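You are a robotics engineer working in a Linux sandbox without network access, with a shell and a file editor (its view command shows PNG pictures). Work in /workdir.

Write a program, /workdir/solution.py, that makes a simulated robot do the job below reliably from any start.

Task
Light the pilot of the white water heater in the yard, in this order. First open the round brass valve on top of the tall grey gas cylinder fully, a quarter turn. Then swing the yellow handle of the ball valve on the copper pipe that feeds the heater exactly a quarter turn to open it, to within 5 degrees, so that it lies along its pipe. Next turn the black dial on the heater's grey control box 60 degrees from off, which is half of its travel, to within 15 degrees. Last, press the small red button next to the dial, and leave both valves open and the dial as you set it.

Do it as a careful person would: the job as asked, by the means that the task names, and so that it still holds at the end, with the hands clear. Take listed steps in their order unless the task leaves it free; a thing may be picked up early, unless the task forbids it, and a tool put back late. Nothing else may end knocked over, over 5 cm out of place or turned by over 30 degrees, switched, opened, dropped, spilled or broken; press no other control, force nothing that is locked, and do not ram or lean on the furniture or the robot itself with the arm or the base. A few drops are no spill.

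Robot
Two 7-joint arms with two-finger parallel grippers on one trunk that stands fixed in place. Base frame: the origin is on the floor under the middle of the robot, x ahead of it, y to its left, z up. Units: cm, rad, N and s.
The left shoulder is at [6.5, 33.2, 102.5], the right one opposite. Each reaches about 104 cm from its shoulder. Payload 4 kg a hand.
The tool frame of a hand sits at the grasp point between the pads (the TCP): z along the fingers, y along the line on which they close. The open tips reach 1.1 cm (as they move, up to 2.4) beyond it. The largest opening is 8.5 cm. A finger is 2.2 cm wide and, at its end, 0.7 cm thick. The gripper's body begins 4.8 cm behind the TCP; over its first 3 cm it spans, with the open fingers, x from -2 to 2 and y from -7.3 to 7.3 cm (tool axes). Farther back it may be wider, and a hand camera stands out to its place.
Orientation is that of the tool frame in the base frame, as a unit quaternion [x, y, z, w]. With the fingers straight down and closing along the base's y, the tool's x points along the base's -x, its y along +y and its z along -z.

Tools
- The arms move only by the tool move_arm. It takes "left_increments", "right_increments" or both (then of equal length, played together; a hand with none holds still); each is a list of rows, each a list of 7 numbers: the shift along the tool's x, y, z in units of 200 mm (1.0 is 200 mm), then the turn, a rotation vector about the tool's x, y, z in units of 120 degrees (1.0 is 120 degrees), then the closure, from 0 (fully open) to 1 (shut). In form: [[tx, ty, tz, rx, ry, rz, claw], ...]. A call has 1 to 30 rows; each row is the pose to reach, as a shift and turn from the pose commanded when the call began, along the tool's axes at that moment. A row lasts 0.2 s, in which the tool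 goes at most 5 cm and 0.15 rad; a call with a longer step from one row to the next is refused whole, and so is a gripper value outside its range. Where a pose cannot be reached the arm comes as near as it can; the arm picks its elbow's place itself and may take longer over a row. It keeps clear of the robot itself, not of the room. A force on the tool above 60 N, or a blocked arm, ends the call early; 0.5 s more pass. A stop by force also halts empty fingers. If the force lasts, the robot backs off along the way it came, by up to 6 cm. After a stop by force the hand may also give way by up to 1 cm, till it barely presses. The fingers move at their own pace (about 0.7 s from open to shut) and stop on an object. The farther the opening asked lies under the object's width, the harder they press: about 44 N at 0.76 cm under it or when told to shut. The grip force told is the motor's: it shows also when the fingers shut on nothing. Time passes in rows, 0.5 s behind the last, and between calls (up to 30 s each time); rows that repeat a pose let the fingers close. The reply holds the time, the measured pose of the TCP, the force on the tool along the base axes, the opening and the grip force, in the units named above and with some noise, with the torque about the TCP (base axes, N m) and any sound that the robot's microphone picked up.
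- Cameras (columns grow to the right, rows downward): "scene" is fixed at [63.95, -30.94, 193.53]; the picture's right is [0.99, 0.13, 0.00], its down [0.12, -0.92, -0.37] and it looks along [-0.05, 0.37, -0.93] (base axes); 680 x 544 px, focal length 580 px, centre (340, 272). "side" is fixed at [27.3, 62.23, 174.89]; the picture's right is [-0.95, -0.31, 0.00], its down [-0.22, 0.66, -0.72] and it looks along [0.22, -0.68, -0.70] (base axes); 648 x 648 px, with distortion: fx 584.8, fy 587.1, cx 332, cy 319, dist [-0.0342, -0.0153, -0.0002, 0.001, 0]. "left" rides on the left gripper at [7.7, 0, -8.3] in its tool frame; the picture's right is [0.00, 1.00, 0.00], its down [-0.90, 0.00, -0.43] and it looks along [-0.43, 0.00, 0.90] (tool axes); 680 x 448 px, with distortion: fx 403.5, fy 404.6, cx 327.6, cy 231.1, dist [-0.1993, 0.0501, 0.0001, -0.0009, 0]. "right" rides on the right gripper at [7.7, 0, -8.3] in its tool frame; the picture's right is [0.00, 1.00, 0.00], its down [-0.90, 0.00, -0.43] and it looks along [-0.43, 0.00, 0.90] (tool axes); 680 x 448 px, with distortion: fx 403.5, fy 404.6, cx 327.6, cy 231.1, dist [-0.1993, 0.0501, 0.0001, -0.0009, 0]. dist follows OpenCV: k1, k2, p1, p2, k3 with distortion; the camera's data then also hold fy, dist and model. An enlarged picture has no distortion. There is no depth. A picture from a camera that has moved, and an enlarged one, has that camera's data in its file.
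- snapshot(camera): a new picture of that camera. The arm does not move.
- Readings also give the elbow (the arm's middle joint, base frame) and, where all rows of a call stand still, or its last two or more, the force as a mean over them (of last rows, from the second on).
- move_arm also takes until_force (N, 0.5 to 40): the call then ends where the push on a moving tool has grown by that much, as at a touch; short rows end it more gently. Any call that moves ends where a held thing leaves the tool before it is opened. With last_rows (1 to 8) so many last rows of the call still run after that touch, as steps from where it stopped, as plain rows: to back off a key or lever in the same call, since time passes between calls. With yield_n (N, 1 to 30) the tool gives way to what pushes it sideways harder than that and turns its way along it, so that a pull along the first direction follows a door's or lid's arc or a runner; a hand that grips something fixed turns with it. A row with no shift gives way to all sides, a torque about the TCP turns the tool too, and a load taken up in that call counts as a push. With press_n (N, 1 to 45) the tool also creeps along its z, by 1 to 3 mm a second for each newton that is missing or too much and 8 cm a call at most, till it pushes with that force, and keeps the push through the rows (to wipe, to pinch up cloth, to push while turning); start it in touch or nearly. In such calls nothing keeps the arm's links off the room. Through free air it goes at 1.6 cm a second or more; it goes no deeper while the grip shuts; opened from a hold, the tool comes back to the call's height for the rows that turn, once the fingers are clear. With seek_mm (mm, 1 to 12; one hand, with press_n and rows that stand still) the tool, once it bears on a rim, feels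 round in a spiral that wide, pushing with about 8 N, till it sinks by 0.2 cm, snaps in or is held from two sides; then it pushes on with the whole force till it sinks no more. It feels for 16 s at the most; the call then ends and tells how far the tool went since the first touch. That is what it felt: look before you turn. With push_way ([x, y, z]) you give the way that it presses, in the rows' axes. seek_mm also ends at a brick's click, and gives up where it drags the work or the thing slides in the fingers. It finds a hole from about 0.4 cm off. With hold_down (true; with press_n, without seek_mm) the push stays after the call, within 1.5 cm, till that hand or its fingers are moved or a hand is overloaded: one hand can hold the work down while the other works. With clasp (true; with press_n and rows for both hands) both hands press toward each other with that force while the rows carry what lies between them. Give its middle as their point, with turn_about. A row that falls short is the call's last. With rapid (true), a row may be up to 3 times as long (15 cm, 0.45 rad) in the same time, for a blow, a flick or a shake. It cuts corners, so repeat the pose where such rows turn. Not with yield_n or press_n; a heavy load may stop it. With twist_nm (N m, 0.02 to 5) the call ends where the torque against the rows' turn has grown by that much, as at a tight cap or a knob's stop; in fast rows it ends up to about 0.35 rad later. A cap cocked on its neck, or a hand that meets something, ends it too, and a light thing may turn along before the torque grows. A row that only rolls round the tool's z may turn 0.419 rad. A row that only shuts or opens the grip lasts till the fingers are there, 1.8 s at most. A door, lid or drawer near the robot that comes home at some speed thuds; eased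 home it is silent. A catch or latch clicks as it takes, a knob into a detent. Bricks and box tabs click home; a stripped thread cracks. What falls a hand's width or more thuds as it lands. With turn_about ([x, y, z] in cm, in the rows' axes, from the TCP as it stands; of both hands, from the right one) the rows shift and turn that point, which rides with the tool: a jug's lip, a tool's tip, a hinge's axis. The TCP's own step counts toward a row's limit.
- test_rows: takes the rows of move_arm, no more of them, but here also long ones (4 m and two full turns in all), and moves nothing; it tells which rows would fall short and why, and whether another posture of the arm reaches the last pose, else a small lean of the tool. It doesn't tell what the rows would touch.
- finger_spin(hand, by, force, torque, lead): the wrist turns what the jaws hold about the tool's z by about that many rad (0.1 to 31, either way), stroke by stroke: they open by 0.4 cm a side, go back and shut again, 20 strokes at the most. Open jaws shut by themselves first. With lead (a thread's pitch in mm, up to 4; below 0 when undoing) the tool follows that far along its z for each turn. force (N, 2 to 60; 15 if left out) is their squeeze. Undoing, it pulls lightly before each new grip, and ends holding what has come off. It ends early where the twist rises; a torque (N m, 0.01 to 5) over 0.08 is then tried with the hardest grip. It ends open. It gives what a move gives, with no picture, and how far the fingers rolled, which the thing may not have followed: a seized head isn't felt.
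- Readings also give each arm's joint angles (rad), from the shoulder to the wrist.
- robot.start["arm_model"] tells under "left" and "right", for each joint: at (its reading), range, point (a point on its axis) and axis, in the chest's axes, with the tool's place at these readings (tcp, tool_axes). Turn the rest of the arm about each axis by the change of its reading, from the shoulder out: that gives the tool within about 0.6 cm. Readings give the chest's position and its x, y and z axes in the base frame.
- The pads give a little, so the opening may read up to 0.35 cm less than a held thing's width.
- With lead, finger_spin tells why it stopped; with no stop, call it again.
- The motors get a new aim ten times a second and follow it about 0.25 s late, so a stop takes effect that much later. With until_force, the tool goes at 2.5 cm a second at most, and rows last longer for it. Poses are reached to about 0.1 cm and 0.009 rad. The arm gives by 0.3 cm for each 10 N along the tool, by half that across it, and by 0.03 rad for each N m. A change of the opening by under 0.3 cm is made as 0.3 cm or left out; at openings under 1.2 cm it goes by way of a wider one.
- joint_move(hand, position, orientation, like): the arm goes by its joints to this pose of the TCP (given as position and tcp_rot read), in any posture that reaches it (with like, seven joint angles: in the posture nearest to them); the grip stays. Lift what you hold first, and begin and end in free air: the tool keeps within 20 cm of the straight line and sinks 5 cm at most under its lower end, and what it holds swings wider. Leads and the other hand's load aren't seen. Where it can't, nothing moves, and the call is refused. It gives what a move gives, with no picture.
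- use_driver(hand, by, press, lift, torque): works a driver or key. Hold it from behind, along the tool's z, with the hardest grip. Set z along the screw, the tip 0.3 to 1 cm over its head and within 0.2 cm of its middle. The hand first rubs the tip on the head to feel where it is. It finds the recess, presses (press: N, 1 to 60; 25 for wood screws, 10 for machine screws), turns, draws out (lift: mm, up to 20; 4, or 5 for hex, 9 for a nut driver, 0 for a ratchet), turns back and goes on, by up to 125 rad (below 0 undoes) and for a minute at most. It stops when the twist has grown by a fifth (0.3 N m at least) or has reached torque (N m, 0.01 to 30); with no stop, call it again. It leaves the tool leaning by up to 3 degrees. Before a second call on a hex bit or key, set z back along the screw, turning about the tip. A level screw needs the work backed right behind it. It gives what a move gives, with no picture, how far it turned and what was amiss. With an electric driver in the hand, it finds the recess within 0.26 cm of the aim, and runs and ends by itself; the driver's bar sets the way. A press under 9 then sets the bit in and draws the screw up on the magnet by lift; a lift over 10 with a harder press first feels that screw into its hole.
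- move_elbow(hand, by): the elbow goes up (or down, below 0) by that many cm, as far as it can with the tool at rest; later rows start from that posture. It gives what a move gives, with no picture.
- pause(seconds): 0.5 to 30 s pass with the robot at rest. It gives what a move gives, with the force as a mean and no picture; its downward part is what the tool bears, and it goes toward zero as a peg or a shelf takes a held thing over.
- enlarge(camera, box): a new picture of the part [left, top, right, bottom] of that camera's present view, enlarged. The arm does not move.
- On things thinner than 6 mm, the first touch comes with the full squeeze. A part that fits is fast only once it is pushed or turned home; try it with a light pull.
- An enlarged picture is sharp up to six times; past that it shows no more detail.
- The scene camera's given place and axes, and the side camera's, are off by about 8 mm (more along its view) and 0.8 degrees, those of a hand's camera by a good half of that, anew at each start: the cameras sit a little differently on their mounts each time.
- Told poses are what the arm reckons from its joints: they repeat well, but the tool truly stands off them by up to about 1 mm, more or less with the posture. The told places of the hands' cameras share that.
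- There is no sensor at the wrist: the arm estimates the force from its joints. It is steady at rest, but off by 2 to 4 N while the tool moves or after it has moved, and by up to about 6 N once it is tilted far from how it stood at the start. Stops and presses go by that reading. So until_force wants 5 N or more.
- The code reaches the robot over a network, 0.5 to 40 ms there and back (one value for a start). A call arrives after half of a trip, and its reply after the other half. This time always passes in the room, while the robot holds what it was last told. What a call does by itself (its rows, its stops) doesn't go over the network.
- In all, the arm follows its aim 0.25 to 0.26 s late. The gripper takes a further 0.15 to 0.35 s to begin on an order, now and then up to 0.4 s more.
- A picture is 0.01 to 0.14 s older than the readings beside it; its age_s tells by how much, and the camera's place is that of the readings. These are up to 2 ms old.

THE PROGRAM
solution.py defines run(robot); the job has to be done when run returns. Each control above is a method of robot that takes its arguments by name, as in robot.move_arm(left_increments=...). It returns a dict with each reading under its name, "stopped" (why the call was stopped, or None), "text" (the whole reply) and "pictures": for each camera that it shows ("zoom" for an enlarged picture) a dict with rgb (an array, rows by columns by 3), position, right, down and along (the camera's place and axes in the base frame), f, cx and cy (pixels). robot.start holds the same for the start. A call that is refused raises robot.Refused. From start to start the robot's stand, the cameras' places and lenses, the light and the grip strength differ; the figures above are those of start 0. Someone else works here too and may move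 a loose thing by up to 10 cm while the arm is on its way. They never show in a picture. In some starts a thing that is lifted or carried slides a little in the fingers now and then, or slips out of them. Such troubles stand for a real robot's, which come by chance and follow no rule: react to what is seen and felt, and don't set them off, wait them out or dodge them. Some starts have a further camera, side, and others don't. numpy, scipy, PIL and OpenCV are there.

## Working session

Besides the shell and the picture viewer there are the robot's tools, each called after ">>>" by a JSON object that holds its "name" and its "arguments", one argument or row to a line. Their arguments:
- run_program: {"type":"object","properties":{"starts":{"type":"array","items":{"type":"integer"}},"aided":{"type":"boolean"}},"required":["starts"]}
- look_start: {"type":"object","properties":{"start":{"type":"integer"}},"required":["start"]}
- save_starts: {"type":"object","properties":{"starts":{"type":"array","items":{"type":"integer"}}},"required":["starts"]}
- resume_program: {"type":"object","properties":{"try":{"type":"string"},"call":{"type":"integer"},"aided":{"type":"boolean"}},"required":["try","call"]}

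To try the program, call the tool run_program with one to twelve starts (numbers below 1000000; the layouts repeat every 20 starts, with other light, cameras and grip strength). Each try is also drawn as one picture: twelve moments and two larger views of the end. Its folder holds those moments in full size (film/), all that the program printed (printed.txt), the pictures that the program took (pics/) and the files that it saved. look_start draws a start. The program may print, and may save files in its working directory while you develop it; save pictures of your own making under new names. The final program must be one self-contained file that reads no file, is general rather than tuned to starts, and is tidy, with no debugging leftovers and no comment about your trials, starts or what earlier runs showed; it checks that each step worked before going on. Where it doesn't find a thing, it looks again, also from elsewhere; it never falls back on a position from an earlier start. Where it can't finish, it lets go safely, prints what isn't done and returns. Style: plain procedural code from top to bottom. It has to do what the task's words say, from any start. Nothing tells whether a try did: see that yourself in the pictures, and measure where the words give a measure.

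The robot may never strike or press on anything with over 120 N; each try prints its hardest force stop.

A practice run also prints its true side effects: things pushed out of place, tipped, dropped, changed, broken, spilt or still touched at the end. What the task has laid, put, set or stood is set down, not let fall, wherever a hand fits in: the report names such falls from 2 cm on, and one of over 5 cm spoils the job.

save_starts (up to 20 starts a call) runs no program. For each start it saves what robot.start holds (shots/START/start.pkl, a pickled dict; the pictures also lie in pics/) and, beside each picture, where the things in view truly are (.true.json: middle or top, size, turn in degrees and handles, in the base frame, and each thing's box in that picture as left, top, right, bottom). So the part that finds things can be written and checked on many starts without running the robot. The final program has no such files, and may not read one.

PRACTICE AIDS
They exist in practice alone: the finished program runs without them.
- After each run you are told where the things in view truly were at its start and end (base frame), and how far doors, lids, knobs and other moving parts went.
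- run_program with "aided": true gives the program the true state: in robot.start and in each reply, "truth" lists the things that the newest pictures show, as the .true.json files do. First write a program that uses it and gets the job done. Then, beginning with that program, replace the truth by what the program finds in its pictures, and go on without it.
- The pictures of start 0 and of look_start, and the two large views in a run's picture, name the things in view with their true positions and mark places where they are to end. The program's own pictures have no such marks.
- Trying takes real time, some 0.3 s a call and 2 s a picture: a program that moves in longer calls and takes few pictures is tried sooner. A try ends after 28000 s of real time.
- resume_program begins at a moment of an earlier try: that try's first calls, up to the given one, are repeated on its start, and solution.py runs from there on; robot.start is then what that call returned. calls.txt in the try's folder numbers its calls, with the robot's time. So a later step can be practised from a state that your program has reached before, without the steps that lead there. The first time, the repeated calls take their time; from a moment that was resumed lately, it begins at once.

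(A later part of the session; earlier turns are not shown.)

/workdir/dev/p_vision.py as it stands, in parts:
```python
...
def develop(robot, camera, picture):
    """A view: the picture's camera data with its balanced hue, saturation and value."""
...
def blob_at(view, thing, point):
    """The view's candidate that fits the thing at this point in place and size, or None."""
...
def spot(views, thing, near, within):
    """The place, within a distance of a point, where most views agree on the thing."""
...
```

```bash
cd /workdir; cat dev/p_vision.py
```

```text
# ---------------------------------------------------------------- pictures

def colour_gains(rgb):
    """Channel gains that make the picture's greys grey."""
    pixels = rgb[::4, ::4].reshape(-1, 3) + 1.0
    pixels = pixels[(pixels.max(1) > 50) & (pixels.max(1) < 245)]
    gains = np.ones(3)
    for limit in (0.35, 0.25, 0.15, 0.12):
        tinted = pixels * gains
        grey = pixels[np.ptp(tinted, axis=1) < limit * tinted.max(1)]
        if len(grey) > 100:
            gains = 1 / np.median(grey / grey.mean(1, keepdims=True), axis=0)
    return gains


def develop(robot, camera, picture):
    """A view: the picture's camera data with its balanced hue, saturation and value."""
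    gains = colour_gains(robot.start["pictures"][camera]["rgb"])
    rgb = cv2.GaussianBlur((picture["rgb"] * gains / 255).astype(np.float32), (0, 0), 0.7)
    hue, saturation, value = cv2.split(cv2.cvtColor(rgb, cv2.COLOR_RGB2HSV))
    lens = [[picture["f"], 0, picture["cx"]],
            [0, picture.get("fy", picture["f"]), picture["cy"]], [0, 0, 1]]
    return {"hue": (hue + 60) % 360 - 60, "saturation": saturation, "value": value,
            "position": np.array(picture["position"], float),
            "axes": np.column_stack([picture["right"], picture["down"], picture["along"]]),
            "f": picture["f"], "lens": np.array(lens, float),
            "dist": np.array(picture.get("dist", np.zeros(5)), float), "blobs": {}}


def take_view(robot, camera):
    return develop(robot, camera, robot.snapshot(camera=camera)["pictures"][camera])


def project(view, points, mount=NO_MOUNT_ERROR):
    """Undistorted picture coordinates, at unit focal length.

    mount is the camera's error on its mount: a shift and a rotation vector.
    """
    local = (np.atleast_2d(points) - view["position"]) @ view["axes"] - mount[:3]
    local = local - np.cross(mount[3:], local)
    return local[:, :2] / np.maximum(local[:, 2:], 1.0)


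def sample(view, image, points, mount):
    """An image's values where points of the room appear in it; NaN outside it."""
    flat = project(view, points, mount)
    pixels = cv2.projectPoints(np.c_[flat, np.ones(len(flat))], np.zeros(3), np.zeros(3),
                               view["lens"], view["dist"])[0][:, 0]
    inside = np.all((pixels >= 0) & (pixels < image.shape[::-1]) & (np.abs(flat) < 1.2), axis=1)
    values = np.full(len(flat), np.nan)
    values[inside] = image[pixels[inside, 1].astype(int), pixels[inside, 0].astype(int)]
    return values


def disc(radius):
    return cv2.getStructuringElement(cv2.MORPH_ELLIPSE, (2 * int(radius) + 1,) * 2)


def regions(mask, least=6):
    """Each connected part of a mask that the picture's edge does not cut, with its window."""
    count, labels, boxes, _ = cv2.connectedComponentsWithStats(mask.astype(np.uint8))
    for k in range(1, count):
        x, y, w, h, area = boxes[k]
        if area >= least and x > 0 and y > 0 and x + w < mask.shape[1] and y + h < mask.shape[0]:
            window = np.s_[max(y - 8, 0):y + h + 8, max(x - 8, 0):x + w + 8]
            yield labels[window] == k, window


def colour_mask(view, colour):
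    low, high, saturation, value = COLOURS[colour]
    return ((view["hue"] > low) & (view["hue"] < high)
            & (view["saturation"] > saturation) & (view["value"] > value))


def thing_masks(view, thing):
    """The patches of a view that have the thing's look, whatever their size."""
    value = view["value"]
    if thing == "pointer":
        ridge = cv2.morphologyEx(value, cv2.MORPH_TOPHAT, disc(7))
        for part, window in regions((ridge > 0.4 * value) & (ridge > 0.12)
                                    & (view["saturation"] < 0.25)):
            grown = part.astype(np.uint8)
            rim = cv2.dilate(grown, disc(5)) > cv2.dilate(grown, disc(2))
            peak = np.percentile(value[window][part], 90)
            if rim.any() and np.percentile(value[window][rim], 70) < 0.45 * peak:
                yield part & (value[window] > 0.68 * peak), window
        return
    chroma = view["saturation"] * value
    for part, window in regions(colour_mask(view, thing)):
        if thing == "wheel":    # without the thin brass pipe beside it
            part = cv2.morphologyEx(part.astype(np.uint8), cv2.MORPH_CLOSE, disc(2))
            radius = cv2.distanceTransform(part, cv2.DIST_L2, 5).max()
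            core = cv2.morphologyEx(part, cv2.MORPH_OPEN, disc(0.6 * radius))
            yield (part & cv2.dilate(core, disc(0.1 * radius))) > 0, window
        else:                   # without dimmer neighbours and reflections
            part = part & (chroma[window] > 0.52 * np.percentile(chroma[window][part], 92))
            if thing != "handle" or np.median(view["hue"][window][part]) > 47:
                yield part, window


def blobs(view, thing):
    """Candidates for a thing: middle, sight line, size and outline, at unit focal length."""
    if thing not in view["blobs"]:
        view["blobs"][thing] = []
        for part, window in thing_masks(view, thing):
            contours = cv2.findContours(part.astype(np.uint8), cv2.RETR_EXTERNAL,
                                        cv2.CHAIN_APPROX_NONE)[0]
            if not contours:
                continue
            edge = max(contours, key=len) + np.float32([window[1].start, window[0].start]) + 0.5
            edge = cv2.undistortPoints(edge, view["lens"], view["dist"])[:, 0].astype(np.float32)
            middle, sides, _ = cv2.minAreaRect(edge * view["f"])
            middle = np.array(middle) / view["f"]
            view["blobs"][thing].append({
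                "middle": middle, "ray": unit(view["axes"] @ np.r_[middle, 1.0]),
                "size": (np.sort(sides) + 1) / view["f"],
                "outline": (edge @ COMPASS).max(0) + 0.5 / view["f"]})
    return view["blobs"][thing]


def blob_at(view, thing, point):
    """The view's candidate that fits the thing at this point in place and size, or None."""
    depth = (point - view["position"]) @ view["axes"][:, 2]
    least, most = SIZES[thing]
    best, miss = None, 1.5 + 0.025 * depth
    for blob in blobs(view, thing):
        size = blob["size"] * depth
        off = np.linalg.norm(np.cross(point - view["position"], blob["ray"]))
        if off < miss and np.all(size > least) and np.all(size < most):
            best, miss = blob, off
    return best


def triangulate(sightings):
    """The point nearest to the sight lines of (view, blob) pairs; nearer views count more."""
    total, pull = np.zeros((3, 3)), np.zeros(3)
    point = None
    for _ in range(2):
        for view, blob in sightings:
            far = 100.0 if point is None else np.linalg.norm(point - view["position"])
            across = (np.eye(3) - np.outer(blob["ray"], blob["ray"])) / (25 + far) ** 2
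            total, pull = total + across, pull + across @ view["position"]
        point = np.linalg.lstsq(total, pull, rcond=None)[0]
    return point


def sightings_of(views, thing, point):
    pairs = [(view, blob_at(view, thing, point)) for view in views]
    return [(view, blob) for view, blob in pairs if blob]


def spot(views, thing, near, within):
    """The place, within a distance of a point, where most views agree on the thing."""
    best, score = None, 0.0
    for one, other in itertools.combinations(views, 2):
        for a, b in itertools.product(blobs(one, thing), blobs(other, thing)):
            if a["ray"] @ b["ray"] > np.cos(np.radians(12)):
                continue
            point = triangulate([(one, a), (other, b)])
            if (np.linalg.norm(point - near) > within or blob_at(one, thing, point) is not a
                    or blob_at(other, thing, point) is not b):
                continue
            seen = sightings_of(views, thing, point)
            point = triangulate(seen)
            miss = np.mean([np.linalg.norm(np.cross(point - view["position"], blob["ray"]))
                            for view, blob in seen])
            if len(seen) - 0.3 * miss > score:
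                best, score = point, len(seen) - 0.3 * miss
    return best


# --------------------------------------------------------------- measuring

def cylinder(centre, axis, radius, length):
    """Points on the two rims of a cylinder."""
    u = unit(np.cross(axis, [0.36, 0.48, 0.8] if abs(axis[2]) < 0.5 else [1.0, 0.0, 0.0]))
    rim = radius * COMPASS.T @ np.array([u, np.cross(axis, u)])
    return np.r_[rim - axis * length / 2, rim + axis * length / 2] + centre


def fit_shapes(shapes, guess, spread, sightings, mount):
    """Fit shapes to their outlines in a hand camera's views, and that camera's mount with them.

    shapes(parameters) gives the corner points of each part; sightings lists the (view, blob)
    pairs of each part. Gives the parameters, the mount and the worst part's misfit in pixels.
    """
    guess, spread = np.r_[guess, mount], np.r_[spread, MOUNT_SPREAD]

    def gaps(x):
        return [np.concatenate([((project(view, points, x[-6:]) @ COMPASS).max(0)
                                 - blob["outline"]) * view["f"] for view, blob in seen])
                for points, seen in zip(shapes(x[:-6]), sightings)]

    def misfit(x, scale):
        gap = np.concatenate(gaps(x))
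        return np.r_[0.3 * gap / (1 + (gap / scale) ** 2) ** 0.25, (x - guess) / spread]

    x = guess
    for scale in (10.0, 2.0):
        x = least_squares(misfit, x, x_scale=spread, args=(scale,), max_nfev=40).x
    return x[:-6], x[-6:], max(np.median(np.abs(gap)) for gap in gaps(x))


def measure_wheel(views, rough, mount):
    seen = sightings_of(views, "wheel", rough)
    if len(seen) < 3:
        return None
    x, mount, misfit = fit_shapes(lambda x: [cylinder(x[:3], UP, x[3], x[4])],
                                  np.r_[rough, 3.0, 1.5], [3, 3, 3, 0.5, 0.5], [seen], mount)
    if misfit > 3.0:
        return None
    return {"centre": x[:3], "width": 2 * x[3], "mount": mount, "x": x, "misfit": misfit}


def measure_rod(views, rough, mount, least):
    """The yellow handle as a rod: middle, direction, radius and length."""
    seen = sightings_of(views, "handle", rough)
    if len(seen) < least:
        return None
    planes = []     # each view holds the rod in a plane through the camera
    for view, blob in seen:
        widths = blob["outline"] + np.roll(blob["outline"], len(COMPASS.T) // 2)
        along = view["axes"] @ np.r_[COMPASS[:, widths.argmax()], 0.0]
        planes.append(unit(np.cross(blob["ray"], along)))
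    way = np.linalg.svd(planes)[2][2]
    x, mount, misfit = fit_shapes(lambda x: [cylinder(x[:3], unit(x[3:6]), x[6], x[7])],
                                  np.r_[rough, way, 0.7, 9.0], [3, 3, 3, 1, 1, 1, 0.3, 2],
                                  [seen], mount)
    if misfit > 2.5:
        return None
    return {"middle": x[:3], "way": unit(x[3:6]), "radius": x[6], "length": x[7], "mount": mount, "misfit": misfit}


def measure_handle(views, rough, mount):
    """The shut handle with its pivot, which lies before the upright copper pipe."""
    rod = measure_rod(views, rough, mount, 3)
    if rod is None or abs(rod["way"][2]) > 0.9:
        return None
    inward = unit(np.cross(rod["way"], UP))
    inward *= np.sign(inward @ rod["middle"])
    heights = np.r_[-12:-4, 5:13][:, None] * UP
    coppers = [colour_mask(view, "copper") for view in views]
    places, cover = [], []
    for along, behind in itertools.product(np.arange(-0.6, 0.61, 0.03) * rod["length"],
                                           np.arange(1.5, 6.0, 0.3)):
        pipe = rod["middle"] + along * rod["way"] + behind * inward + heights
        hits = [sample(view, copper, pipe, rod["mount"]) for view, copper in zip(views, coppers)]
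        places.append((along, behind))
        cover.append(np.nansum(hits) / np.size(hits))
    cover = np.array(cover)
    along, behind = np.mean(np.array(places)[cover >= 0.95 * cover.max()], axis=0)
    if cover.max() < 0.4 or abs(along) < 0.2 * rod["length"]:
        return None
    return {**rod, "inward": inward, "pivot": rod["middle"] + along * rod["way"],
            "way": -np.sign(along) * rod["way"], "reach": abs(along) + rod["length"] / 2, "cover":cover.max(),"behind":behind}


def measure_panel(views, rough, mount, inward, least=3):
    """The red button's face and the dial's face and setting, from the button and the pointer."""
    mark = spot(views, "pointer", rough, 12.0)
    if mark is None:
        return None
    seen = [sightings_of(views, "button", rough), sightings_of(views, "pointer", mark)]
    if min(map(len, seen)) < least:
        return None

    def shapes(x):
        way = turn(inward, x[8]) @ UP
        sides = np.array([way * x[9], np.cross(inward, way) * x[10]]) / 2
        return [cylinder(x[:3] + inward * x[4] / 2, inward, x[3], x[4]),
                x[5:8] + np.array([[1, 1], [1, -1], [-1, 1], [-1, -1]]) @ sides]

    fits = [fit_shapes(shapes, np.r_[rough, 0.9, 0.8, mark, angle, 1.5, 0.25],
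                       [3, 3, 3, 0.3, 0.3, 3, 3, 3, 90, 0.4, 0.1], seen, mount)
            for angle in (0.0, 60.0, 120.0)]
    x, mount, misfit = min(fits, key=lambda fit: fit[2])
    if misfit > 2.0:
        return None
    way = turn(inward, x[8]) @ UP
    beyond = np.linspace(1.2, 2.6, 8)[:, None] * way
    ahead, behind = (np.nanmean([sample(view, view["value"], x[5:8] + side * beyond, mount)
                                 for view, _ in seen[1]]) for side in (1, -1))
    way *= np.sign(ahead - behind)     # the black ridge goes on behind the pointer
    return {"button": x[:3], "dial": x[5:8] - POINTER_RADIUS * way, "pointer": way, "mount": mount, "x": x, "misfit": misfit, "dark":(ahead,behind),"n":list(map(len,seen))}
```

```bash
cd /workdir; cat dev/a1.py; echo ------; cat dev/a2.py; echo -----; cat dev/tv.py; echo ----; cat dev/dbg.py; cat dev/mont.py; ls runs
```

```text
def run(robot):
    keep(robot.start); T={t['name']:t for t in robot.start['truth']}
    W=np.array(T['gas cylinder valve']['centre']); X=np.array([1.,0,0])
    D=np.array(T['water heater dial']['handles'][0]); B=np.array(T['pilot button']['handles'][0])
    P=np.array(T['water heater gas cock']['pivot']); P[0]=T['water heater gas cock']['handles'][0][0]
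    C=P+[0,-3.5,0]
    def look(hand,target,d,posture,*a):
        print(travel(robot,hand,backed((target,tool_axes(X,*a)),d),posture)); robot.snapshot(camera=hand)
    look('left',B,18,REACH_NEAR,55,15,0)
    hand='right'
    look(hand,W,22,REACH_OVER,40,0,180)
    for a in [(40,-25,125),(40,25,235),(52,0,180)]: look(hand,W,10,REACH_OVER,*a)
    c=W+[0,0,0.3]; total=0
    g=(c,tool_axes(X,45,-25,180)); travel(robot,hand,backed(g,6),REACH_OVER)
    for s in range(2):
        print(reach_in(robot,hand,(c,g[1]),8.5)); sh=take_hold(robot,hand,5,7.5); c=c+sh
        a,stop=twist_held(robot,hand,c,UP,55,0.9); total+=a; print(sh,a,stop); set_opening(robot,hand,8.5)
    withdraw(robot,hand,8.5,20)
    look(hand,C,24,REACH_DOWN,50,0,180)
    for a in [(30,-20,150),(40,15,260),(28,0,190)]: look(hand,C,11,REACH_DOWN,*a)
    z=tool_axes(X,25)[:,2]
    def lev(deg):
        d=turn(-X,deg)@[0,-1,0]; y=unit(np.cross(z,d)); return P+6*d-z,np.c_[np.cross(y,z),y,z]
    travel(robot,hand,backed(lev(0),7),REACH_DOWN); set_opening(robot,hand,4.5)
    print(reach_in(robot,hand,lev(0),4.5)); print(take_hold(robot,hand,1,2)); w=READINGS['right_opening']+0.35; set_opening(robot,hand,w)
    play(robot,hand,[lev(a) for a in np.linspace(0,80,21)[1:]],w,origin=lev(0),until_force=20)
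    play(robot,hand,[lev(a) for a in np.linspace(80,105,26)[1:]],w,origin=lev(80),until_force=10)
    withdraw(robot,hand,4.5,7); set_opening(robot,hand,8.5)
    for a in [(28,0,190),(35,-20,230)]: look(hand,P+[0,0,3.5],11,REACH_DOWN,*a)
    travel(robot,hand,backed((C+[0,-15,0],tool_axes(X,50,0,180)),28),REACH_DOWN)
    hand='left'; M=(B+D)/2
    for a in [(50,30,-40),(52,-15,45),(48,5,0)]: look(hand,M,9,REACH_NEAR,*a)
    R=tool_axes(X,45); g=(D+[0.5,0,0]-TIP_REACH*R[:,2]+1.1*R[:,0],R)
    travel(robot,hand,backed(g,5),REACH_NEAR); set_opening(robot,hand,3.4)
    print(reach_in(robot,hand,g,3.4)); print(take_hold(robot,hand,0.4,1.6)); robot.snapshot(camera=hand)
    print(twist_held(robot,hand,D,X,60,0.9)); withdraw(robot,hand,3.4,5); set_opening(robot,hand,8.5)
    for a in [(50,30,-40),(48,5,0)]: look(hand,M,9,REACH_NEAR,*a)
    R=turn(X,60)@tool_axes(X,45); p=B-TIP_REACH*R[:,2]+1.1*R[:,0]
    set_opening(robot,hand,0); travel(robot,hand,backed((p-1.0*X,R),3),REACH_NEAR); move(robot,hand,(p-X,R),0)
    r=move(robot,hand,(p+1.2*X,R),0,step=0.08,until_force=10); print([k for k in r if 'left' not in k and 'right' not in k], r.get('heard'))
    keep(robot.pause(seconds=3)); move(robot,hand,backed((p-1.0*X,R),3),0); set_opening(robot,hand,8.5)
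    look(hand,B+[0,3,-8],11,REACH_NEAR,45,20,0)
    look('left',B,18,REACH_NEAR,55,15,0)
------
def run(robot):
    import pickle
    keep(robot.start); T={t['name']:t for t in robot.start['truth']}
    rng=np.random.default_rng(int(robot.start['left_position'][0]*100)); n=lambda: rng.normal(0,0.5,3)
    W=np.array(T['gas cylinder valve']['centre']); X=np.array([1.,0,0])
    D=np.array(T['water heater dial']['handles'][0]); B=np.array(T['pilot button']['handles'][0])
    C=np.array(T['water heater gas cock']['centre']); pics={}
    def look(tag,hand,target,d,posture,*a):
        ok=travel(robot,hand,backed((target,tool_axes(X,*a)),d),posture); pics.setdefault(tag,[]).append(robot.snapshot(camera=hand)['pictures'][hand])
        if not ok: print('NOT REACHED',tag,a)
    look('panel','left',B+n(),18,REACH_NEAR,55,15,0)
    w=W+n()
    for v in [(22,40,0,180),(11,42,30,180),(11,50,0,255),(11,50,0,105),(11,42,-30,180)]: look('wheel','right',w,v[0],REACH_OVER,*v[1:])
    travel(robot,'right',(np.array([42.,-20,112]),tool_axes(X,50,10,180)),REACH_OVER)
    c=C+n()
    for v in [(24,50,0,180),(12,30,-20,160),(12,28,0,200),(12,38,10,270)]: look('lever','right',c,v[0],REACH_DOWN,*v[1:])
    m=(B+D)/2+n()
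    for v in [(12,68,10,0),(12,54,5,-50),(11,42,35,45),(11,50,10,0)]: look('panel','left',m,v[0],REACH_NEAR,*v[1:])
    pickle.dump(dict(pics=pics,start=robot.start['pictures'],W=W,D=D,B=B,C=C),open('data.pkl','wb'))
-----
import pickle,glob,types,time,sys
exec(open('p_head.py').read()+open('p_motion.py').read()+open('p_vision.py').read())
np.set_printoptions(precision=2,suppress=True,linewidth=200)
for f in sorted(glob.glob('../runs/008*/data.pkl')):
    d=pickle.load(open(f,'rb')); robot=types.SimpleNamespace(start={'pictures':d['start']}); t=time.time()
    sv=[develop(robot,c,p) for c,p in d['start'].items()]
    V={k:[develop(robot,'left' if k=='panel' else 'right',p) for p in ps] for k,ps in d['pics'].items()}
    ch=np.array([0,0,102.])
    w=spot(sv+V['wheel'][:1],'wheel',ch,130); h=spot(sv+V['lever'][:1],'handle',ch,130); b=spot(sv+V['panel'][:1],'button',ch,130)
    print(f[8:20],'coarse',w-d['W'],h-d['C'],b-d['B'])
    W=measure_wheel(V['wheel'],w,NO_MOUNT_ERROR); print('  W',W['centre']-d['W'],W['x'][3:],'%.2f'%W['misfit'],W['mount']*[1,1,1,57,57,57])
    H=measure_handle(V['lever'],h,W['mount']); print('  H',H['middle']-d['C'],H['pivot']-d['C']-[-.1,3.5,0],H['way']*57,np.array([H[k] for k in ('radius','length','reach','misfit','cover','behind')]),H['mount']*[1,1,1,57,57,57])
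    P=measure_panel(V['panel'],b,NO_MOUNT_ERROR,H['inward']); print('  P',P['button']-d['B'],P['dial']-d['D'],P['pointer']*57,P['x'][[3,4,9,10]],'%.2f'%P['misfit'],np.array(P['dark']),P['n'],'%.1fs'%(time.time()-t))
----
_keep = keep
def keep(reply):
    _keep(reply)
    import inspect
    names=[f.function for f in inspect.stack()[1:5] if f.function not in ('play','run','<module>')]
    h=None
    for f in inspect.stack()[1:4]:
        h=h or f.frame.f_locals.get('hand')
    if h and h+'_position' in reply:
        r=reply
        print('/'.join(names[:2]),h[0],r['time'],r[h+'_position'],'F',r[h+'_force'],'T',r[h+'_ft_torque'],'op',r[h+'_opening'],'q',np.round(r[h+'_joint angles'],2).tolist(),r['stopped'] or '',[t['now'] for t in r.get('truth',[])][:4],r.get('heard',''))
    return reply
import sys
from PIL import Image, ImageDraw
out,cols,w=sys.argv[1],int(sys.argv[2]),int(sys.argv[3]); fs=sys.argv[4:]
ims=[Image.open(f).convert('RGB') for f in fs]
ims=[im.resize((w,int(im.height*w/im.width)),Image.LANCZOS) for im in ims]
h=max(im.height for im in ims)
W=Image.new('RGB',(cols*w,h*((len(ims)+cols-1)//cols)))
for j,(im,f) in enumerate(zip(ims,fs)):
    ImageDraw.Draw(im).text((3,3),f[-40:],fill=(255,255,0))
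    W.paste(im,((j%cols)*w,(j//cols)*h))
W.save(out)
002_start0
003_start0
004_start0
005_start3
007_start3
008_start0
008_start1
008_start2
008_start4
008_start7
008_start9
```

View /workdir/start0/pics/000_scene.png

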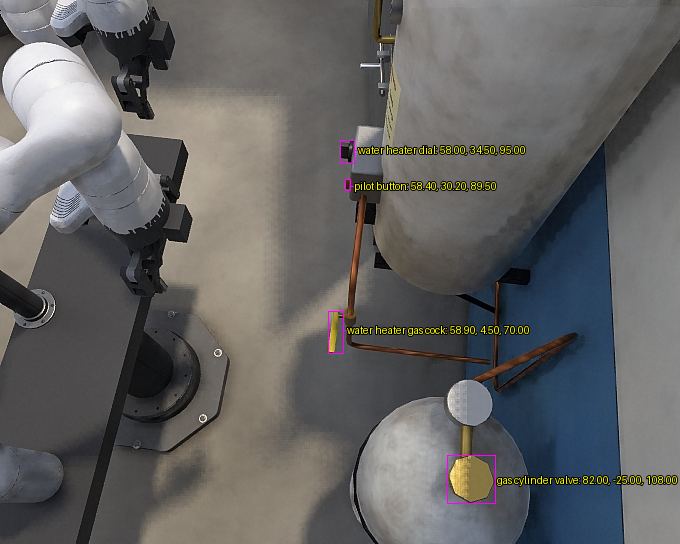

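```bash
cd /workdir; ls shots | head -50; ls shots/0 shots/0/pics; ls runs/007_start3 runs/007_start3/pics; cat runs/007_start3/printed.txt | cut -c1-260 | tail -60
```

```text
0
1
10
1011
108
11
12
123456
129
13
14
15
150
16
17
18
19
2
20
2032
21
22
23
3
3053
4
4074
45
5
5095
6
60116
66
7
70137
8
80158
87
9
90179
shots/0:
pics
start.pkl

shots/0/pics:
000_left.json
000_left.png
000_left.true.json
000_right.json
000_right.png
000_right.true.json
000_scene.json
000_scene.png
000_scene.true.json
000_side.json
000_side.png
000_side.true.json
runs/007_start3:
calls.txt
film
film.png
pics
printed.txt
solution.py

runs/007_start3/pics:
000_left.json
000_left.png
000_right.json
000_right.png
000_scene.json
000_scene.png
000_side.json
000_side.png
003_left.json
003_left.png
006_right.json
006_right.png
008_right.json
008_right.png
011_right.json
011_right.png
013_right.json
013_right.png
035_right.json
035_right.png
037_right.json
037_right.png
040_right.json
040_right.png
042_right.json
042_right.png
060_right.json
060_right.png
062_right.json
062_right.png
066_left.json
066_left.png
068_left.json
068_left.png
071_left.json
071_left.png
078_left.json
078_left.png
086_left.json
086_left.png
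088_left.json
088_left.png
098_left.json
098_left.png
100_left.json
100_left.png
move/withdraw r 63.1 [62.95, -27.49, 122.5] F [-0.7, -1.7, 0.3] T [0.32, -0.01, 0.01] op 8.53 q [-0.88, 0.26, -1.22, 1.44, 0.39, 0.83, -0.21]  [88.7, -0.0, -0.0, -0.0] 
travel/look r 70.3 [38.4, 4.48, 88.37] F [-1.3, -1.4, 0.8] T [0.33, -0.05, -0.04] op 8.53 q [0.71, 0.71, -0.79, 1.98, -1.69, -1.17, 0.76]  [88.7, -0.0, -0.0, -0.0] 
True
travel/look r 72.4 [44.82, 7.8, 75.42] F [-3.7, -2.9, 3.6] T [0.54, 0.33, 0.4] op 8.53 q [1.0, 1.25, -0.52, 1.54, -1.55, -1.52, 0.95]  [88.7, -0.0, -0.0, -0.0] 
True
travel/look r 78.8 [45.68, 2.33, 77.08] F [-3.0, -1.1, 2.4] T [0.25, -0.07, -0.16] op 8.53 q [0.62, 1.04, -0.6, 2.21, -0.88, -1.25, -1.0]  [88.7, -0.0, -0.0, -0.0] 
True
travel/look r 82.6 [44.11, 4.52, 75.12] F [-4.0, -3.0, 2.2] T [0.29, 0.01, 0.13] op 8.53 q [0.92, 1.22, -0.51, 1.98, -1.17, -1.51, 0.02]  [88.7, -0.0, -0.0, -0.0] 
True
travel/_run_code r 87.5 [46.51, 2.02, 73.4] F [-3.9, -0.2, 2.1] T [0.12, 0.17, -0.14] op 8.53 q [0.84, 1.31, -0.52, 1.99, -1.05, -1.63, -1.41]  [88.7, -0.0, -0.0, -0.0] 
set_opening r 89.5 [46.51, 2.02, 73.4] F [-3.9, -0.2, 2.1] T [0.12, 0.17, -0.15] op 4.52 q [0.84, 1.31, -0.52, 1.99, -1.05, -1.63, -1.41]  [88.7, -0.0, -0.0, -0.0] 
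move/reach_in r 93.0 [52.92, 1.99, 70.33] F [-5.6, -1.7, 2.9] T [0.36, 0.09, 0.12] op 4.52 q [0.75, 1.36, -0.43, 1.87, -0.92, -1.51, -1.35]  [88.7, -0.0, -0.0, -0.0] 
True
set_opening/take_hold r 94.9 [52.95, 1.95, 70.44] F [-4.0, -1.7, 2.8] T [0.34, 0.16, 0.08] op 1.36 q [0.75, 1.35, -0.43, 1.87, -0.93, -1.5, -1.35]  [88.7, 0.0, -0.0, -0.0] 
take_hold r 96.6 [52.95, 1.95, 70.44] F [-4.3, -0.8, 0.4] T [0.31, 0.0, 0.11] op 1.36 q [0.75, 1.35, -0.44, 1.87, -0.93, -1.5, -1.35]  [88.7, 0.1, -0.0, -0.0] 
[4.72974326e-02 8.55208857e-05 1.01940896e-01]
set_opening r 99.1 [52.96, 1.99, 70.52] F [-4.3, -1.1, 3.0] T [0.45, 0.11, 0.08] op 1.73 q [0.75, 1.35, -0.44, 1.87, -0.93, -1.5, -1.34]  [88.7, 0.2, -0.0, -0.0] 
_run_code r 103.7 [52.99, 6.8, 76.46] F [-5.1, -6.1, 2.2] T [0.37, 0.23, 0.26] op 1.77 q [0.96, 1.15, -0.23, 1.82, -1.14, -1.24, 0.09]  [88.7, 77.5, -0.0, -0.0] 
_run_code r 107.9 [53.03, 8.03, 76.55] F [-6.8, -5.7, 1.0] T [0.42, -0.04, 0.26] op 1.77 q [1.01, 1.15, -0.18, 1.77, -1.2, -1.19, 0.43] stopped in row 18 (right hand): the force on the tool changed by as much as was asked; the commanded pose now lies on the ro
set_opening/withdraw r 109.6 [52.94, 8.16, 76.51] F [-5.3, -2.7, 3.1] T [0.32, 0.19, 0.17] op 4.56 q [1.02, 1.15, -0.18, 1.78, -1.19, -1.19, 0.43]  [88.7, 90.0, -0.0, -0.0] 
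move/withdraw r 111.0 [46.58, 8.06, 79.53] F [-2.5, -2.2, 2.0] T [0.24, 0.07, 0.23] op 4.56 q [1.12, 1.07, -0.23, 1.88, -1.3, -1.26, 0.4]  [88.7, 90.0, -0.0, -0.0] 
set_opening r 112.9 [46.59, 8.07, 79.53] F [-2.9, -1.6, 2.1] T [0.23, 0.05, 0.15] op 8.53 q [1.12, 1.07, -0.23, 1.88, -1.3, -1.26, 0.4]  [88.7, 90.0, -0.0, -0.0] 
travel/look r 114.4 [44.09, 7.94, 78.69] F [-3.1, -1.3, 3.4] T [0.29, 0.36, 0.1] op 8.53 q [0.94, 1.14, -0.54, 1.9, -1.24, -1.48, 0.15]  [88.7, 90.0, -0.0, -0.0] 
True
travel/look r 116.4 [45.4, 11.07, 79.76] F [-3.2, -1.9, 2.5] T [0.45, 0.16, 0.25] op 8.53 q [0.97, 1.16, -0.59, 1.44, -1.62, -1.51, -0.27]  [88.7, 90.0, -0.0, -0.0] 
True
travel/_run_code r 119.9 [35.8, -10.51, 91.45] F [-3.1, -0.3, 1.1] T [0.14, -0.09, -0.05] op 8.53 q [0.29, 0.51, -1.14, 2.4, -1.67, -1.14, 0.65]  [88.7, 90.0, -0.0, -0.0] 
travel/look l 123.6 [47.7, 29.45, 99.16] F [-1.9, -0.5, 1.4] T [-0.08, -0.2, -0.09] op 8.53 q [-0.58, 0.62, -1.57, 2.17, 1.38, 1.39, 0.33]  [88.7, 90.0, -0.0, -0.0] 
True
travel/look l 129.2 [47.26, 33.79, 99.31] F [0.5, -0.4, 0.3] T [0.08, -0.05, 0.13] op 8.53 q [-1.58, 0.19, -1.47, 2.27, 2.83, -0.25, 1.5]  [88.7, 90.0, -0.0, -0.0] 
True
travel/look l 133.9 [46.65, 31.85, 98.92] F [0.6, 0.0, 1.1] T [-0.04, 0.04, -0.01] op 8.53 q [-1.08, 0.72, -1.87, 2.39, 1.58, 1.12, 1.42]  [88.7, 90.0, -0.0, -0.0] 
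True
travel/_run_code l 135.3 [46.84, 34.58, 99.41] F [-0.9, -1.6, 0.8] T [0.14, -0.21, 0.13] op 8.53 q [-1.29, 0.75, -1.91, 2.42, 1.66, 0.96, 1.58]  [88.7, 90.0, -0.0, -0.0] 
set_opening l 137.2 [46.84, 34.52, 99.42] F [0.1, -1.9, 0.9] T [0.19, -0.11, 0.07] op 3.43 q [-1.29, 0.75, -1.91, 2.42, 1.66, 0.96, 1.58]  [88.7, 90.0, -0.0, -0.0] 
move/reach_in l 139.8 [50.37, 34.48, 95.88] F [-1.1, 0.8, 1.2] T [-0.05, -0.12, 0.05] op 3.43 q [-1.11, 0.82, -1.68, 2.41, 1.87, 0.99, 1.46]  [88.7, 90.0, -0.0, -0.0] 
True
set_opening/take_hold l 141.7 [50.37, 34.48, 95.88] F [-1.1, 0.4, 1.0] T [-0.01, -0.07, -0.05] op 0.99 q [-1.11, 0.82, -1.68, 2.41, 1.87, 0.99, 1.46]  [88.7, 90.0, 0.0, -0.0] 
take_hold l 142.7 [50.37, 34.48, 95.88] F [-1.3, 0.4, 1.2] T [-0.02, 0.11, 0.0] op 0.99 q [-1.11, 0.82, -1.68, 2.41, 1.87, 0.99, 1.46]  [88.7, 90.0, 0.0, -0.0] 
[-0.  0.  0.]
twist_held l 149.2 [50.34, 33.7, 95.43] F [0.3, 0.5, 2.7] T [-0.21, 0.49, 0.26] op 0.99 q [0.09, 0.81, -0.84, 2.36, 1.72, 1.76, 1.42]  [88.7, 90.0, 59.8, -0.0] 
(np.float64(59.96407509096755), None)
set_opening/withdraw l 151.0 [50.34, 33.7, 95.43] F [1.1, 0.7, 2.7] T [-0.19, 0.54, 0.22] op 3.37 q [0.09, 0.81, -0.84, 2.36, 1.72, 1.76, 1.42]  [88.7, 90.0, 59.9, -0.0] 
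move/withdraw l 152.1 [46.8, 30.68, 97.15] F [1.1, 0.8, 0.1] T [0.0, 0.09, 0.07] op 3.37 q [0.24, 0.73, -0.84, 2.37, 1.54, 1.75, 1.38]  [88.7, 90.0, 59.9, -0.0] 
set_opening l 154.5 [46.79, 30.68, 97.15] F [1.1, 1.2, 0.0] T [-0.02, 0.06, 0.02] op 8.53 q [0.24, 0.73, -0.84, 2.37, 1.54, 1.75, 1.38]  [88.7, 90.0, 59.9, -0.0] 
travel/look l 158.3 [47.64, 29.45, 99.18] F [-0.5, -0.2, -1.2] T [-0.01, 0.06, -0.11] op 8.53 q [-0.57, 0.62, -1.56, 2.17, 1.38, 1.4, 0.32]  [88.7, 90.0, 59.9, -0.0] 
True
travel/look l 162.3 [46.62, 31.82, 98.93] F [0.3, -0.5, 1.4] T [-0.09, 0.18, 0.1] op 8.53 q [-1.07, 0.72, -1.87, 2.39, 1.58, 1.12, 1.42]  [88.7, 90.0, 59.9, -0.0] 
True
set_opening l 164.7 [46.63, 31.8, 98.96] F [-0.1, 0.1, 0.7] T [-0.13, 0.02, 0.1] op 0.0 q [-1.07, 0.72, -1.87, 2.39, 1.58, 1.12, 1.43]  [88.7, 90.0, 59.9, -0.0] 
travel/_run_code l 169.0 [47.46, 27.59, 90.98] F [-0.9, -0.2, 0.4] T [-0.1, 0.02, 0.0] op 0.0 q [0.34, 0.95, -0.78, 2.29, 1.58, 1.81, 1.25]  [88.7, 90.0, 59.9, -0.0] 
move l 170.0 [49.52, 29.47, 89.96] F [-1.0, -1.1, 1.3] T [-0.09, 0.0, -0.03] op 0.0 q [0.32, 0.94, -0.67, 2.29, 1.66, 1.73, 1.26]  [88.7, 90.0, 59.9, -0.0] 
move l 175.3 [50.92, 29.42, 90.0] F [-4.4, 0.0, 1.1] T [-0.05, 0.09, -0.13] op 0.0 q [0.3, 0.93, -0.66, 2.26, 1.69, 1.71, 1.32] stopped in row 24 (left hand): the force on the tool changed by as much as was asked; the commanded pose now lies on the row's line,
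['stopped', 'text', 'time', 'chest position', 'chest axes', 'heard', 'truth', 'pictures'] click
_run_code/_run_module_as_main l 178.8 [50.92, 29.42, 90.0] F [-4.3, 0.1, 1.1] T [-0.06, 0.1, -0.12] op 0.0 q [0.3, 0.93, -0.66, 2.26, 1.69, 1.71, 1.32]  [88.7, 90.0, 59.9, 0.37] 
move l 180.0 [47.48, 27.52, 91.01] F [1.1, 0.2, 1.1] T [-0.09, 0.19, 0.0] op 0.0 q [0.39, 0.91, -0.7, 2.29, 1.57, 1.74, 1.25]  [88.7, 90.0, 59.9, -0.0] 
set_opening l 182.3 [47.5, 27.55, 90.99] F [1.1, 0.2, 1.0] T [-0.08, 0.16, 0.01] op 8.53 q [0.39, 0.91, -0.7, 2.29, 1.57, 1.74, 1.25]  [88.7, 90.0, 59.9, -0.0] 
False
travel/look l 186.5 [43.05, 27.59, 104.25] F [0.0, 0.9, -1.5] T [-0.02, -0.25, -0.07] op 8.53 q [-0.84, 0.7, -2.04, 2.16, 1.23, 1.5, 1.36]  [88.7, 90.0, 59.9, -0.0] 
True
```

```bash
cd /workdir/dev; cat > ts.py <<'E'
import pickle,glob,types,time,sys,json
exec(open('p_head.py').read()+open('p_motion.py').read()+open('p_vision.py').read())
np.set_printoptions(precision=1,suppress=True,linewidth=200)
for dd in sorted(glob.glob('../shots/*'),key=lambda s:int(s.split('/')[-1])):
    s=pickle.load(open(dd+'/start.pkl','rb')); robot=types.SimpleNamespace(start=s)
    T={}
    for f in glob.glob(dd+'/pics/*.true.json'):
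        j=json.load(open(f)); j=j if isinstance(j,list) else j.get('things',j)
        for t in j: T[t['name']]=t
    tr={'wheel':T['gas cylinder valve']['centre'],'handle':T['water heater gas cock']['centre'],'button':T['pilot button']['handles'][0]}
    V={c:develop(robot,c,p) for c,p in s['pictures'].items()}
    out=[]
    for th in tr:
        p=np.array(tr[th])
        seen=''.join(c[:2] if blob_at(v,th,p) else '--' for c,v in V.items())
        a=spot(list(V.values()),th,np.array([0,0,102.]),130); b=spot([v for c,v in V.items() if c!='side'],th,np.array([0,0,102.]),130)
        out.append('%s %s %s'%(seen,'None' if a is None else '%.1f'%np.linalg.norm(a-p),'None' if b is None else '%.1f'%np.linalg.norm(b-p)))
    print(dd[9:].rjust(6),list(V) if dd.endswith('/0') else '',' | '.join(out))
E
python3 ts.py
```

```text
     0 ['scene', 'right', 'left', 'side'] sc----si 1.0 None | scrilesi 0.9 0.8 | scrilesi 0.7 0.5
     1  sc----si 0.3 None | scrilesi 0.6 1.4 | scrilesi 0.9 1.2
     2  sc----si 0.5 None | scrilesi 0.7 0.7 | sc--lesi 0.5 0.5
     3  sc----si 0.8 None | sc--lesi 1.2 0.7 | sc--lesi 1.0 1.1
     4  sc----si 0.7 None | scrilesi 0.9 1.2 | sc--lesi 0.5 0.9
     5  sc----si 1.3 None | scrilesi 1.6 1.6 | sc--lesi 1.3 0.9
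     6  sc----si 1.8 None | scrilesi 0.4 0.0 | sc--lesi 0.9 1.0
     7  sc----si 0.9 None | sc--lesi 1.6 2.0 | sc--lesi 1.2 1.2
     8  sc----si 4.4 None | scrilesi 0.1 0.3 | sc--lesi 0.9 1.1
     9  sc----si 2.0 None | scrilesi 0.5 0.3 | sc--lesi 0.9 0.3
    10  sc----si 54.7 None | scrilesi 0.9 1.3 | sc--lesi 1.2 2.7
    11  sc----si 0.8 None | scrilesi 1.0 1.0 | scrilesi 0.6 0.6
    12  sc----si 2.1 None | scrilesi 0.8 1.2 | sc--lesi 1.1 3.8
    13  sc----si 56.4 None | scrilesi 0.6 0.8 | sc--lesi 1.0 1.4
    14  sc----si 1.9 None | scrilesi 0.5 0.2 | sc--lesi 0.9 0.7
    15  sc----si 2.0 None | scrilesi 1.0 1.9 | scrilesi 1.2 0.4
    16  sc----si 1.9 None | scrilesi 0.4 0.4 | sc--lesi 0.7 1.7
    17  sc------ 2.0 None | scrilesi 1.3 1.2 | sc--lesi 1.7 2.5
    18  sc----si 1.8 None | scrilesi 0.9 0.3 | scrilesi 1.0 0.4
    19  sc----si 3.5 None | sc--lesi 2.6 2.3 | sc--lesi 1.8 1.7
    20  sc----si 0.5 None | scrilesi 0.3 0.2 | sc--lesi 0.6 0.9
    21  sc----si 0.4 None | scrilesi 0.8 0.8 | scrilesi 0.4 0.5
    22  sc----si 0.5 None | scrilesi 1.2 1.3 | scrilesi 1.5 2.0
    23  sc----si 0.9 None | scrilesi 0.5 0.6 | scrilesi 0.6 1.1
    45  sc----si 0.7 None | scrilesi 0.9 0.2 | scrile-- 1.4 1.4
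    66  sc----si 1.1 None | scrilesi 1.2 2.3 | scrilesi 0.4 0.6
    87  sc----si 1.2 None | scrilesi 1.0 2.5 | scrilesi 0.1 0.3
   108  sc----si 0.7 None | scrilesi 0.4 0.9 | --rilesi 0.7 1.0
   129  sc----si 0.6 None | scrilesi 0.6 0.8 | scrilesi 0.7 1.3
   150  sc----si 0.9 None | scrilesi 1.2 1.6 | scrile-- 1.2 1.2
  1011  sc------ None None | scrilesi 0.8 1.7 | scrilesi 0.6 2.0
  2032  sc----si 1.1 None | scrilesi 0.8 1.6 | scrilesi 1.3 1.6
  3053  sc----si 1.0 None | scrilesi 0.9 0.6 | sc--lesi 1.0 0.8
  4074  sc----si 1.6 None | scrilesi 1.2 1.4 | sc--lesi 0.8 0.9
  5095  sc----si 1.1 None | scrilesi 0.7 1.9 | scrilesi 0.6 1.2
 60116  sc------ None None | scrilesi 0.4 1.2 | scrilesi 0.5 0.9
 70137  sc----si 1.3 None | scrilesi 1.2 1.2 | scrilesi 0.6 0.6
 80158  sc----si 1.3 None | scrilesi 1.0 1.8 | scrilesi 0.5 0.5
 90179  sc----si 0.8 None | scrilesi 0.9 0.9 | scrilesi 0.4 0.6
123456  sc----si 1.3 None | scrilesi 0.5 1.0 | scrilesi 1.1 1.8
```

```bash
cd /workdir/dev; cat > t2.py <<'E'
import pickle,glob,types,time,sys,json
exec(open('p_head.py').read()+open('p_motion.py').read()+open('p_vision.py').read())
np.set_printoptions(precision=1,suppress=True,linewidth=200)
for n in [0,1,2,3,4,5,8,10,13,19,1011,60116]:
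    s=pickle.load(open('../shots/%d/start.pkl'%n,'rb')); robot=types.SimpleNamespace(start=s)
    V={c:develop(robot,c,p) for c,p in s['pictures'].items()}
    a=spot(list(V.values()),'wheel',np.array([0,0,102.]),130)
    print(n,s['left_position'],s['right_position'],s['chest position'],a,[ (c,np.round(b['size']*((a-v['position'])@v['axes'][:,2]),1)) for c,v in V.items() if a is not None for b in [blob_at(v,'wheel',a)] if b], V['side']['position'],V['scene']['position'])
E
python3 t2.py; python3 mont.py /tmp/m.png 3 520 ../shots/10/pics/000_scene.png ../shots/10/pics/000_side.png ../shots/1011/pics/000_side.png ../shots/60116/pics/000_side.png ../runs/007_start3/pics/003_left.png ../runs/007_start3/pics/100_left.png; sed -n 1,200p plan3.py
```

```text
0 [29.31, 23.64, 123.06] [37.5, -2.61, 123.02] [-0.0, 0.02, 102.48] [ 81.9 -25.2 109. ] [('scene', array([6.1, 6.4])), ('side', array([4.2, 5.7]))] [ 27.3  62.2 174.9] [ 64.  -30.9 193.5]
1 [32.1, 19.62, 123.0] [37.29, -4.81, 125.23] [0.01, -0.01, 102.49] [ 82.  -30.2 108.2] [('scene', array([5.5, 5.9])), ('side', array([5.6, 6.2]))] [ 41.8 -76.2 165.8] [ 51.   28.7 195.7]
2 [32.38, 32.68, 122.97] [38.29, -46.38, 123.0] [-0.0, 0.02, 102.49] [ 82.3 -20.3 107.9] [('scene', array([6.3, 6.4])), ('side', array([4.8, 5.8]))] [ 53.5  60.8 170.7] [ 53.3 -34.  191.3]
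3 [29.51, 23.28, 123.0] [48.83, -53.57, 123.08] [0.01, -0.01, 102.48] [ 76.4 -25.5 108.1] [('scene', array([5.8, 6.2])), ('side', array([5.6, 6.2]))] [ 65.4 -68.3 174. ] [ 40.1 -13.2 196.9]
4 [30.4, 22.13, 125.07] [48.28, -54.66, 122.99] [0.0, 0.0, 102.47] [ 82.5 -25.  108.5] [('scene', array([6. , 6.3])), ('side', array([4.3, 5.9]))] [ 46.7  62.3 164.1] [ 21.9 -50.1 223.2]
5 [30.21, 22.44, 123.01] [35.63, -51.62, 123.01] [0.01, 0.0, 102.48] [ 81.9 -31.  107.2] [('scene', array([6.2, 6.6])), ('side', array([5.8, 6.3]))] [ 76.2 -86.8 203.9] [ 60.6 -28.3 194.6]
8 [33.69, 31.26, 123.0] [48.28, -54.66, 123.0] [0.0, 0.0, 102.48] [ 83.1 -23.  104.2] [('scene', array([6.3, 6.5])), ('side', array([5.9, 6.5]))] [ 60.6 -85.  208.8] [ 40.1 -26.9 195.9]
10 [28.47, 24.55, 127.87] [38.28, -46.36, 125.08] [0.02, -0.01, 102.47] [61.3 12.4 69. ] [('right', array([5.4, 7.2])), ('side', array([5.1, 8. ]))] [ 58.3 -83.9 151.4] [ 61.1  -8.2 196.8]
13 [32.03, 19.85, 122.98] [35.58, -51.63, 122.99] [-0.0, -0.0, 102.49] [61.6  3.4 67.3] [('right', array([5.4, 8.2])), ('side', array([3.4, 5.2]))] [ 18.1  67.4 199.3] [ 27.1 -22.7 192.8]
19 [31.94, 33.09, 122.99] [48.84, -53.53, 123.04] [-0.01, -0.01, 102.48] [ 77.2 -23.1 111. ] [('scene', array([5.7, 6. ])), ('side', array([4.7, 5.6]))] [ 25.6  74.  199.1] [ 55.9   6.4 195.4]
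1011 [29.99, 22.79, 122.99] [37.63, 0.02, 123.0] [0.01, 0.01, 102.45] None [] [ 47.2  68.  173.4] [ 54.9  -5.5 199.3]
60116 [32.48, 32.52, 123.02] [37.68, -0.92, 122.98] [-0.01, -0.01, 102.47] None [] [ 51.9  71.9 173.2] [ 71.9 -33.7 226.7]
import plan,types,pickle,sys
from plan import *
exec(open('p_head.py').read()+open('p_motion.py').read())
robot=types.SimpleNamespace(start=S)
_b=plan.balls
def balls(hand,q):
    P,T=fk(hand,q); return _b(hand,q)+[(P+T@[0,s*4.7,0],1.3,'tip') for s in (-1,1)]
plan.balls=balls
X=np.array([1.,0,0])
def seq(hand,items,q0s=None):
    prev=[None]*6
    for tag,target,d,post,R in items:
        out=[];cl=[];pc=[];qs=[]
        for k,off in enumerate(OFF):
            q=joints_for(robot,hand,backed((target+off,R),d),post)
            if q is None: out.append(None); prev[k]=None; continue
            out.append(margin(hand,q)); cl.append(clear(hand,q,off)); qs.append(q)
            if prev[k] is not None: pc.append(min(clear(hand,prev[k]+(q-prev[k])*t,off) for t in np.linspace(0,1,9)[1:-1]))
            prev[k]=q
        qs=np.array(qs)
        print(tag,'marg',[o and float(o[0]) for o in out],'clear',*min(cl),'| path',*(min(pc) if pc else ()),'q',qs[0],'spread %.1f'%np.ptp(qs,axis=0).max())
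def L(target,post,d,*a): return (str((d,)+a),target,d,post,tool_axes(X,*a))
if __name__=='__main__':
    W=np.array([82,-25,108.]);M=np.array([58,32.3,92.2]);C=np.array([58.8,4.5,70]);B=np.array([58,30.2,89.5]);D=np.array([57.8,34.5,95])
    seq('right',[L(W,REACH_OVER,*v) for v in [(22,40,0,180),(10,42,30,180),(10,50,0,255),(10,50,0,105),(10,42,-30,180),(6,45,-25,180)]]+[L(W,REACH_OVER,20,45,15,180)]+
       [L(C,REACH_DOWN,*v) for v in [(24,50,0,180),(11,30,-20,160),(11,28,0,200),(11,38,10,270)]]+[L(C+[0,-2.5,0],REACH_DOWN,8,25,0,270)])
    R=tool_axes(X,45)
    seq('left',[L(B,REACH_NEAR,18,55,15,0)]+[L(M,REACH_NEAR,*v) for v in [(9,68,10,0),(9,54,0,-50),(9,42,35,45),(9,50,10,0)]]+[('pre',D-2.35*R[:,2]+1.1*R[:,0],5,REACH_NEAR,R)])
```

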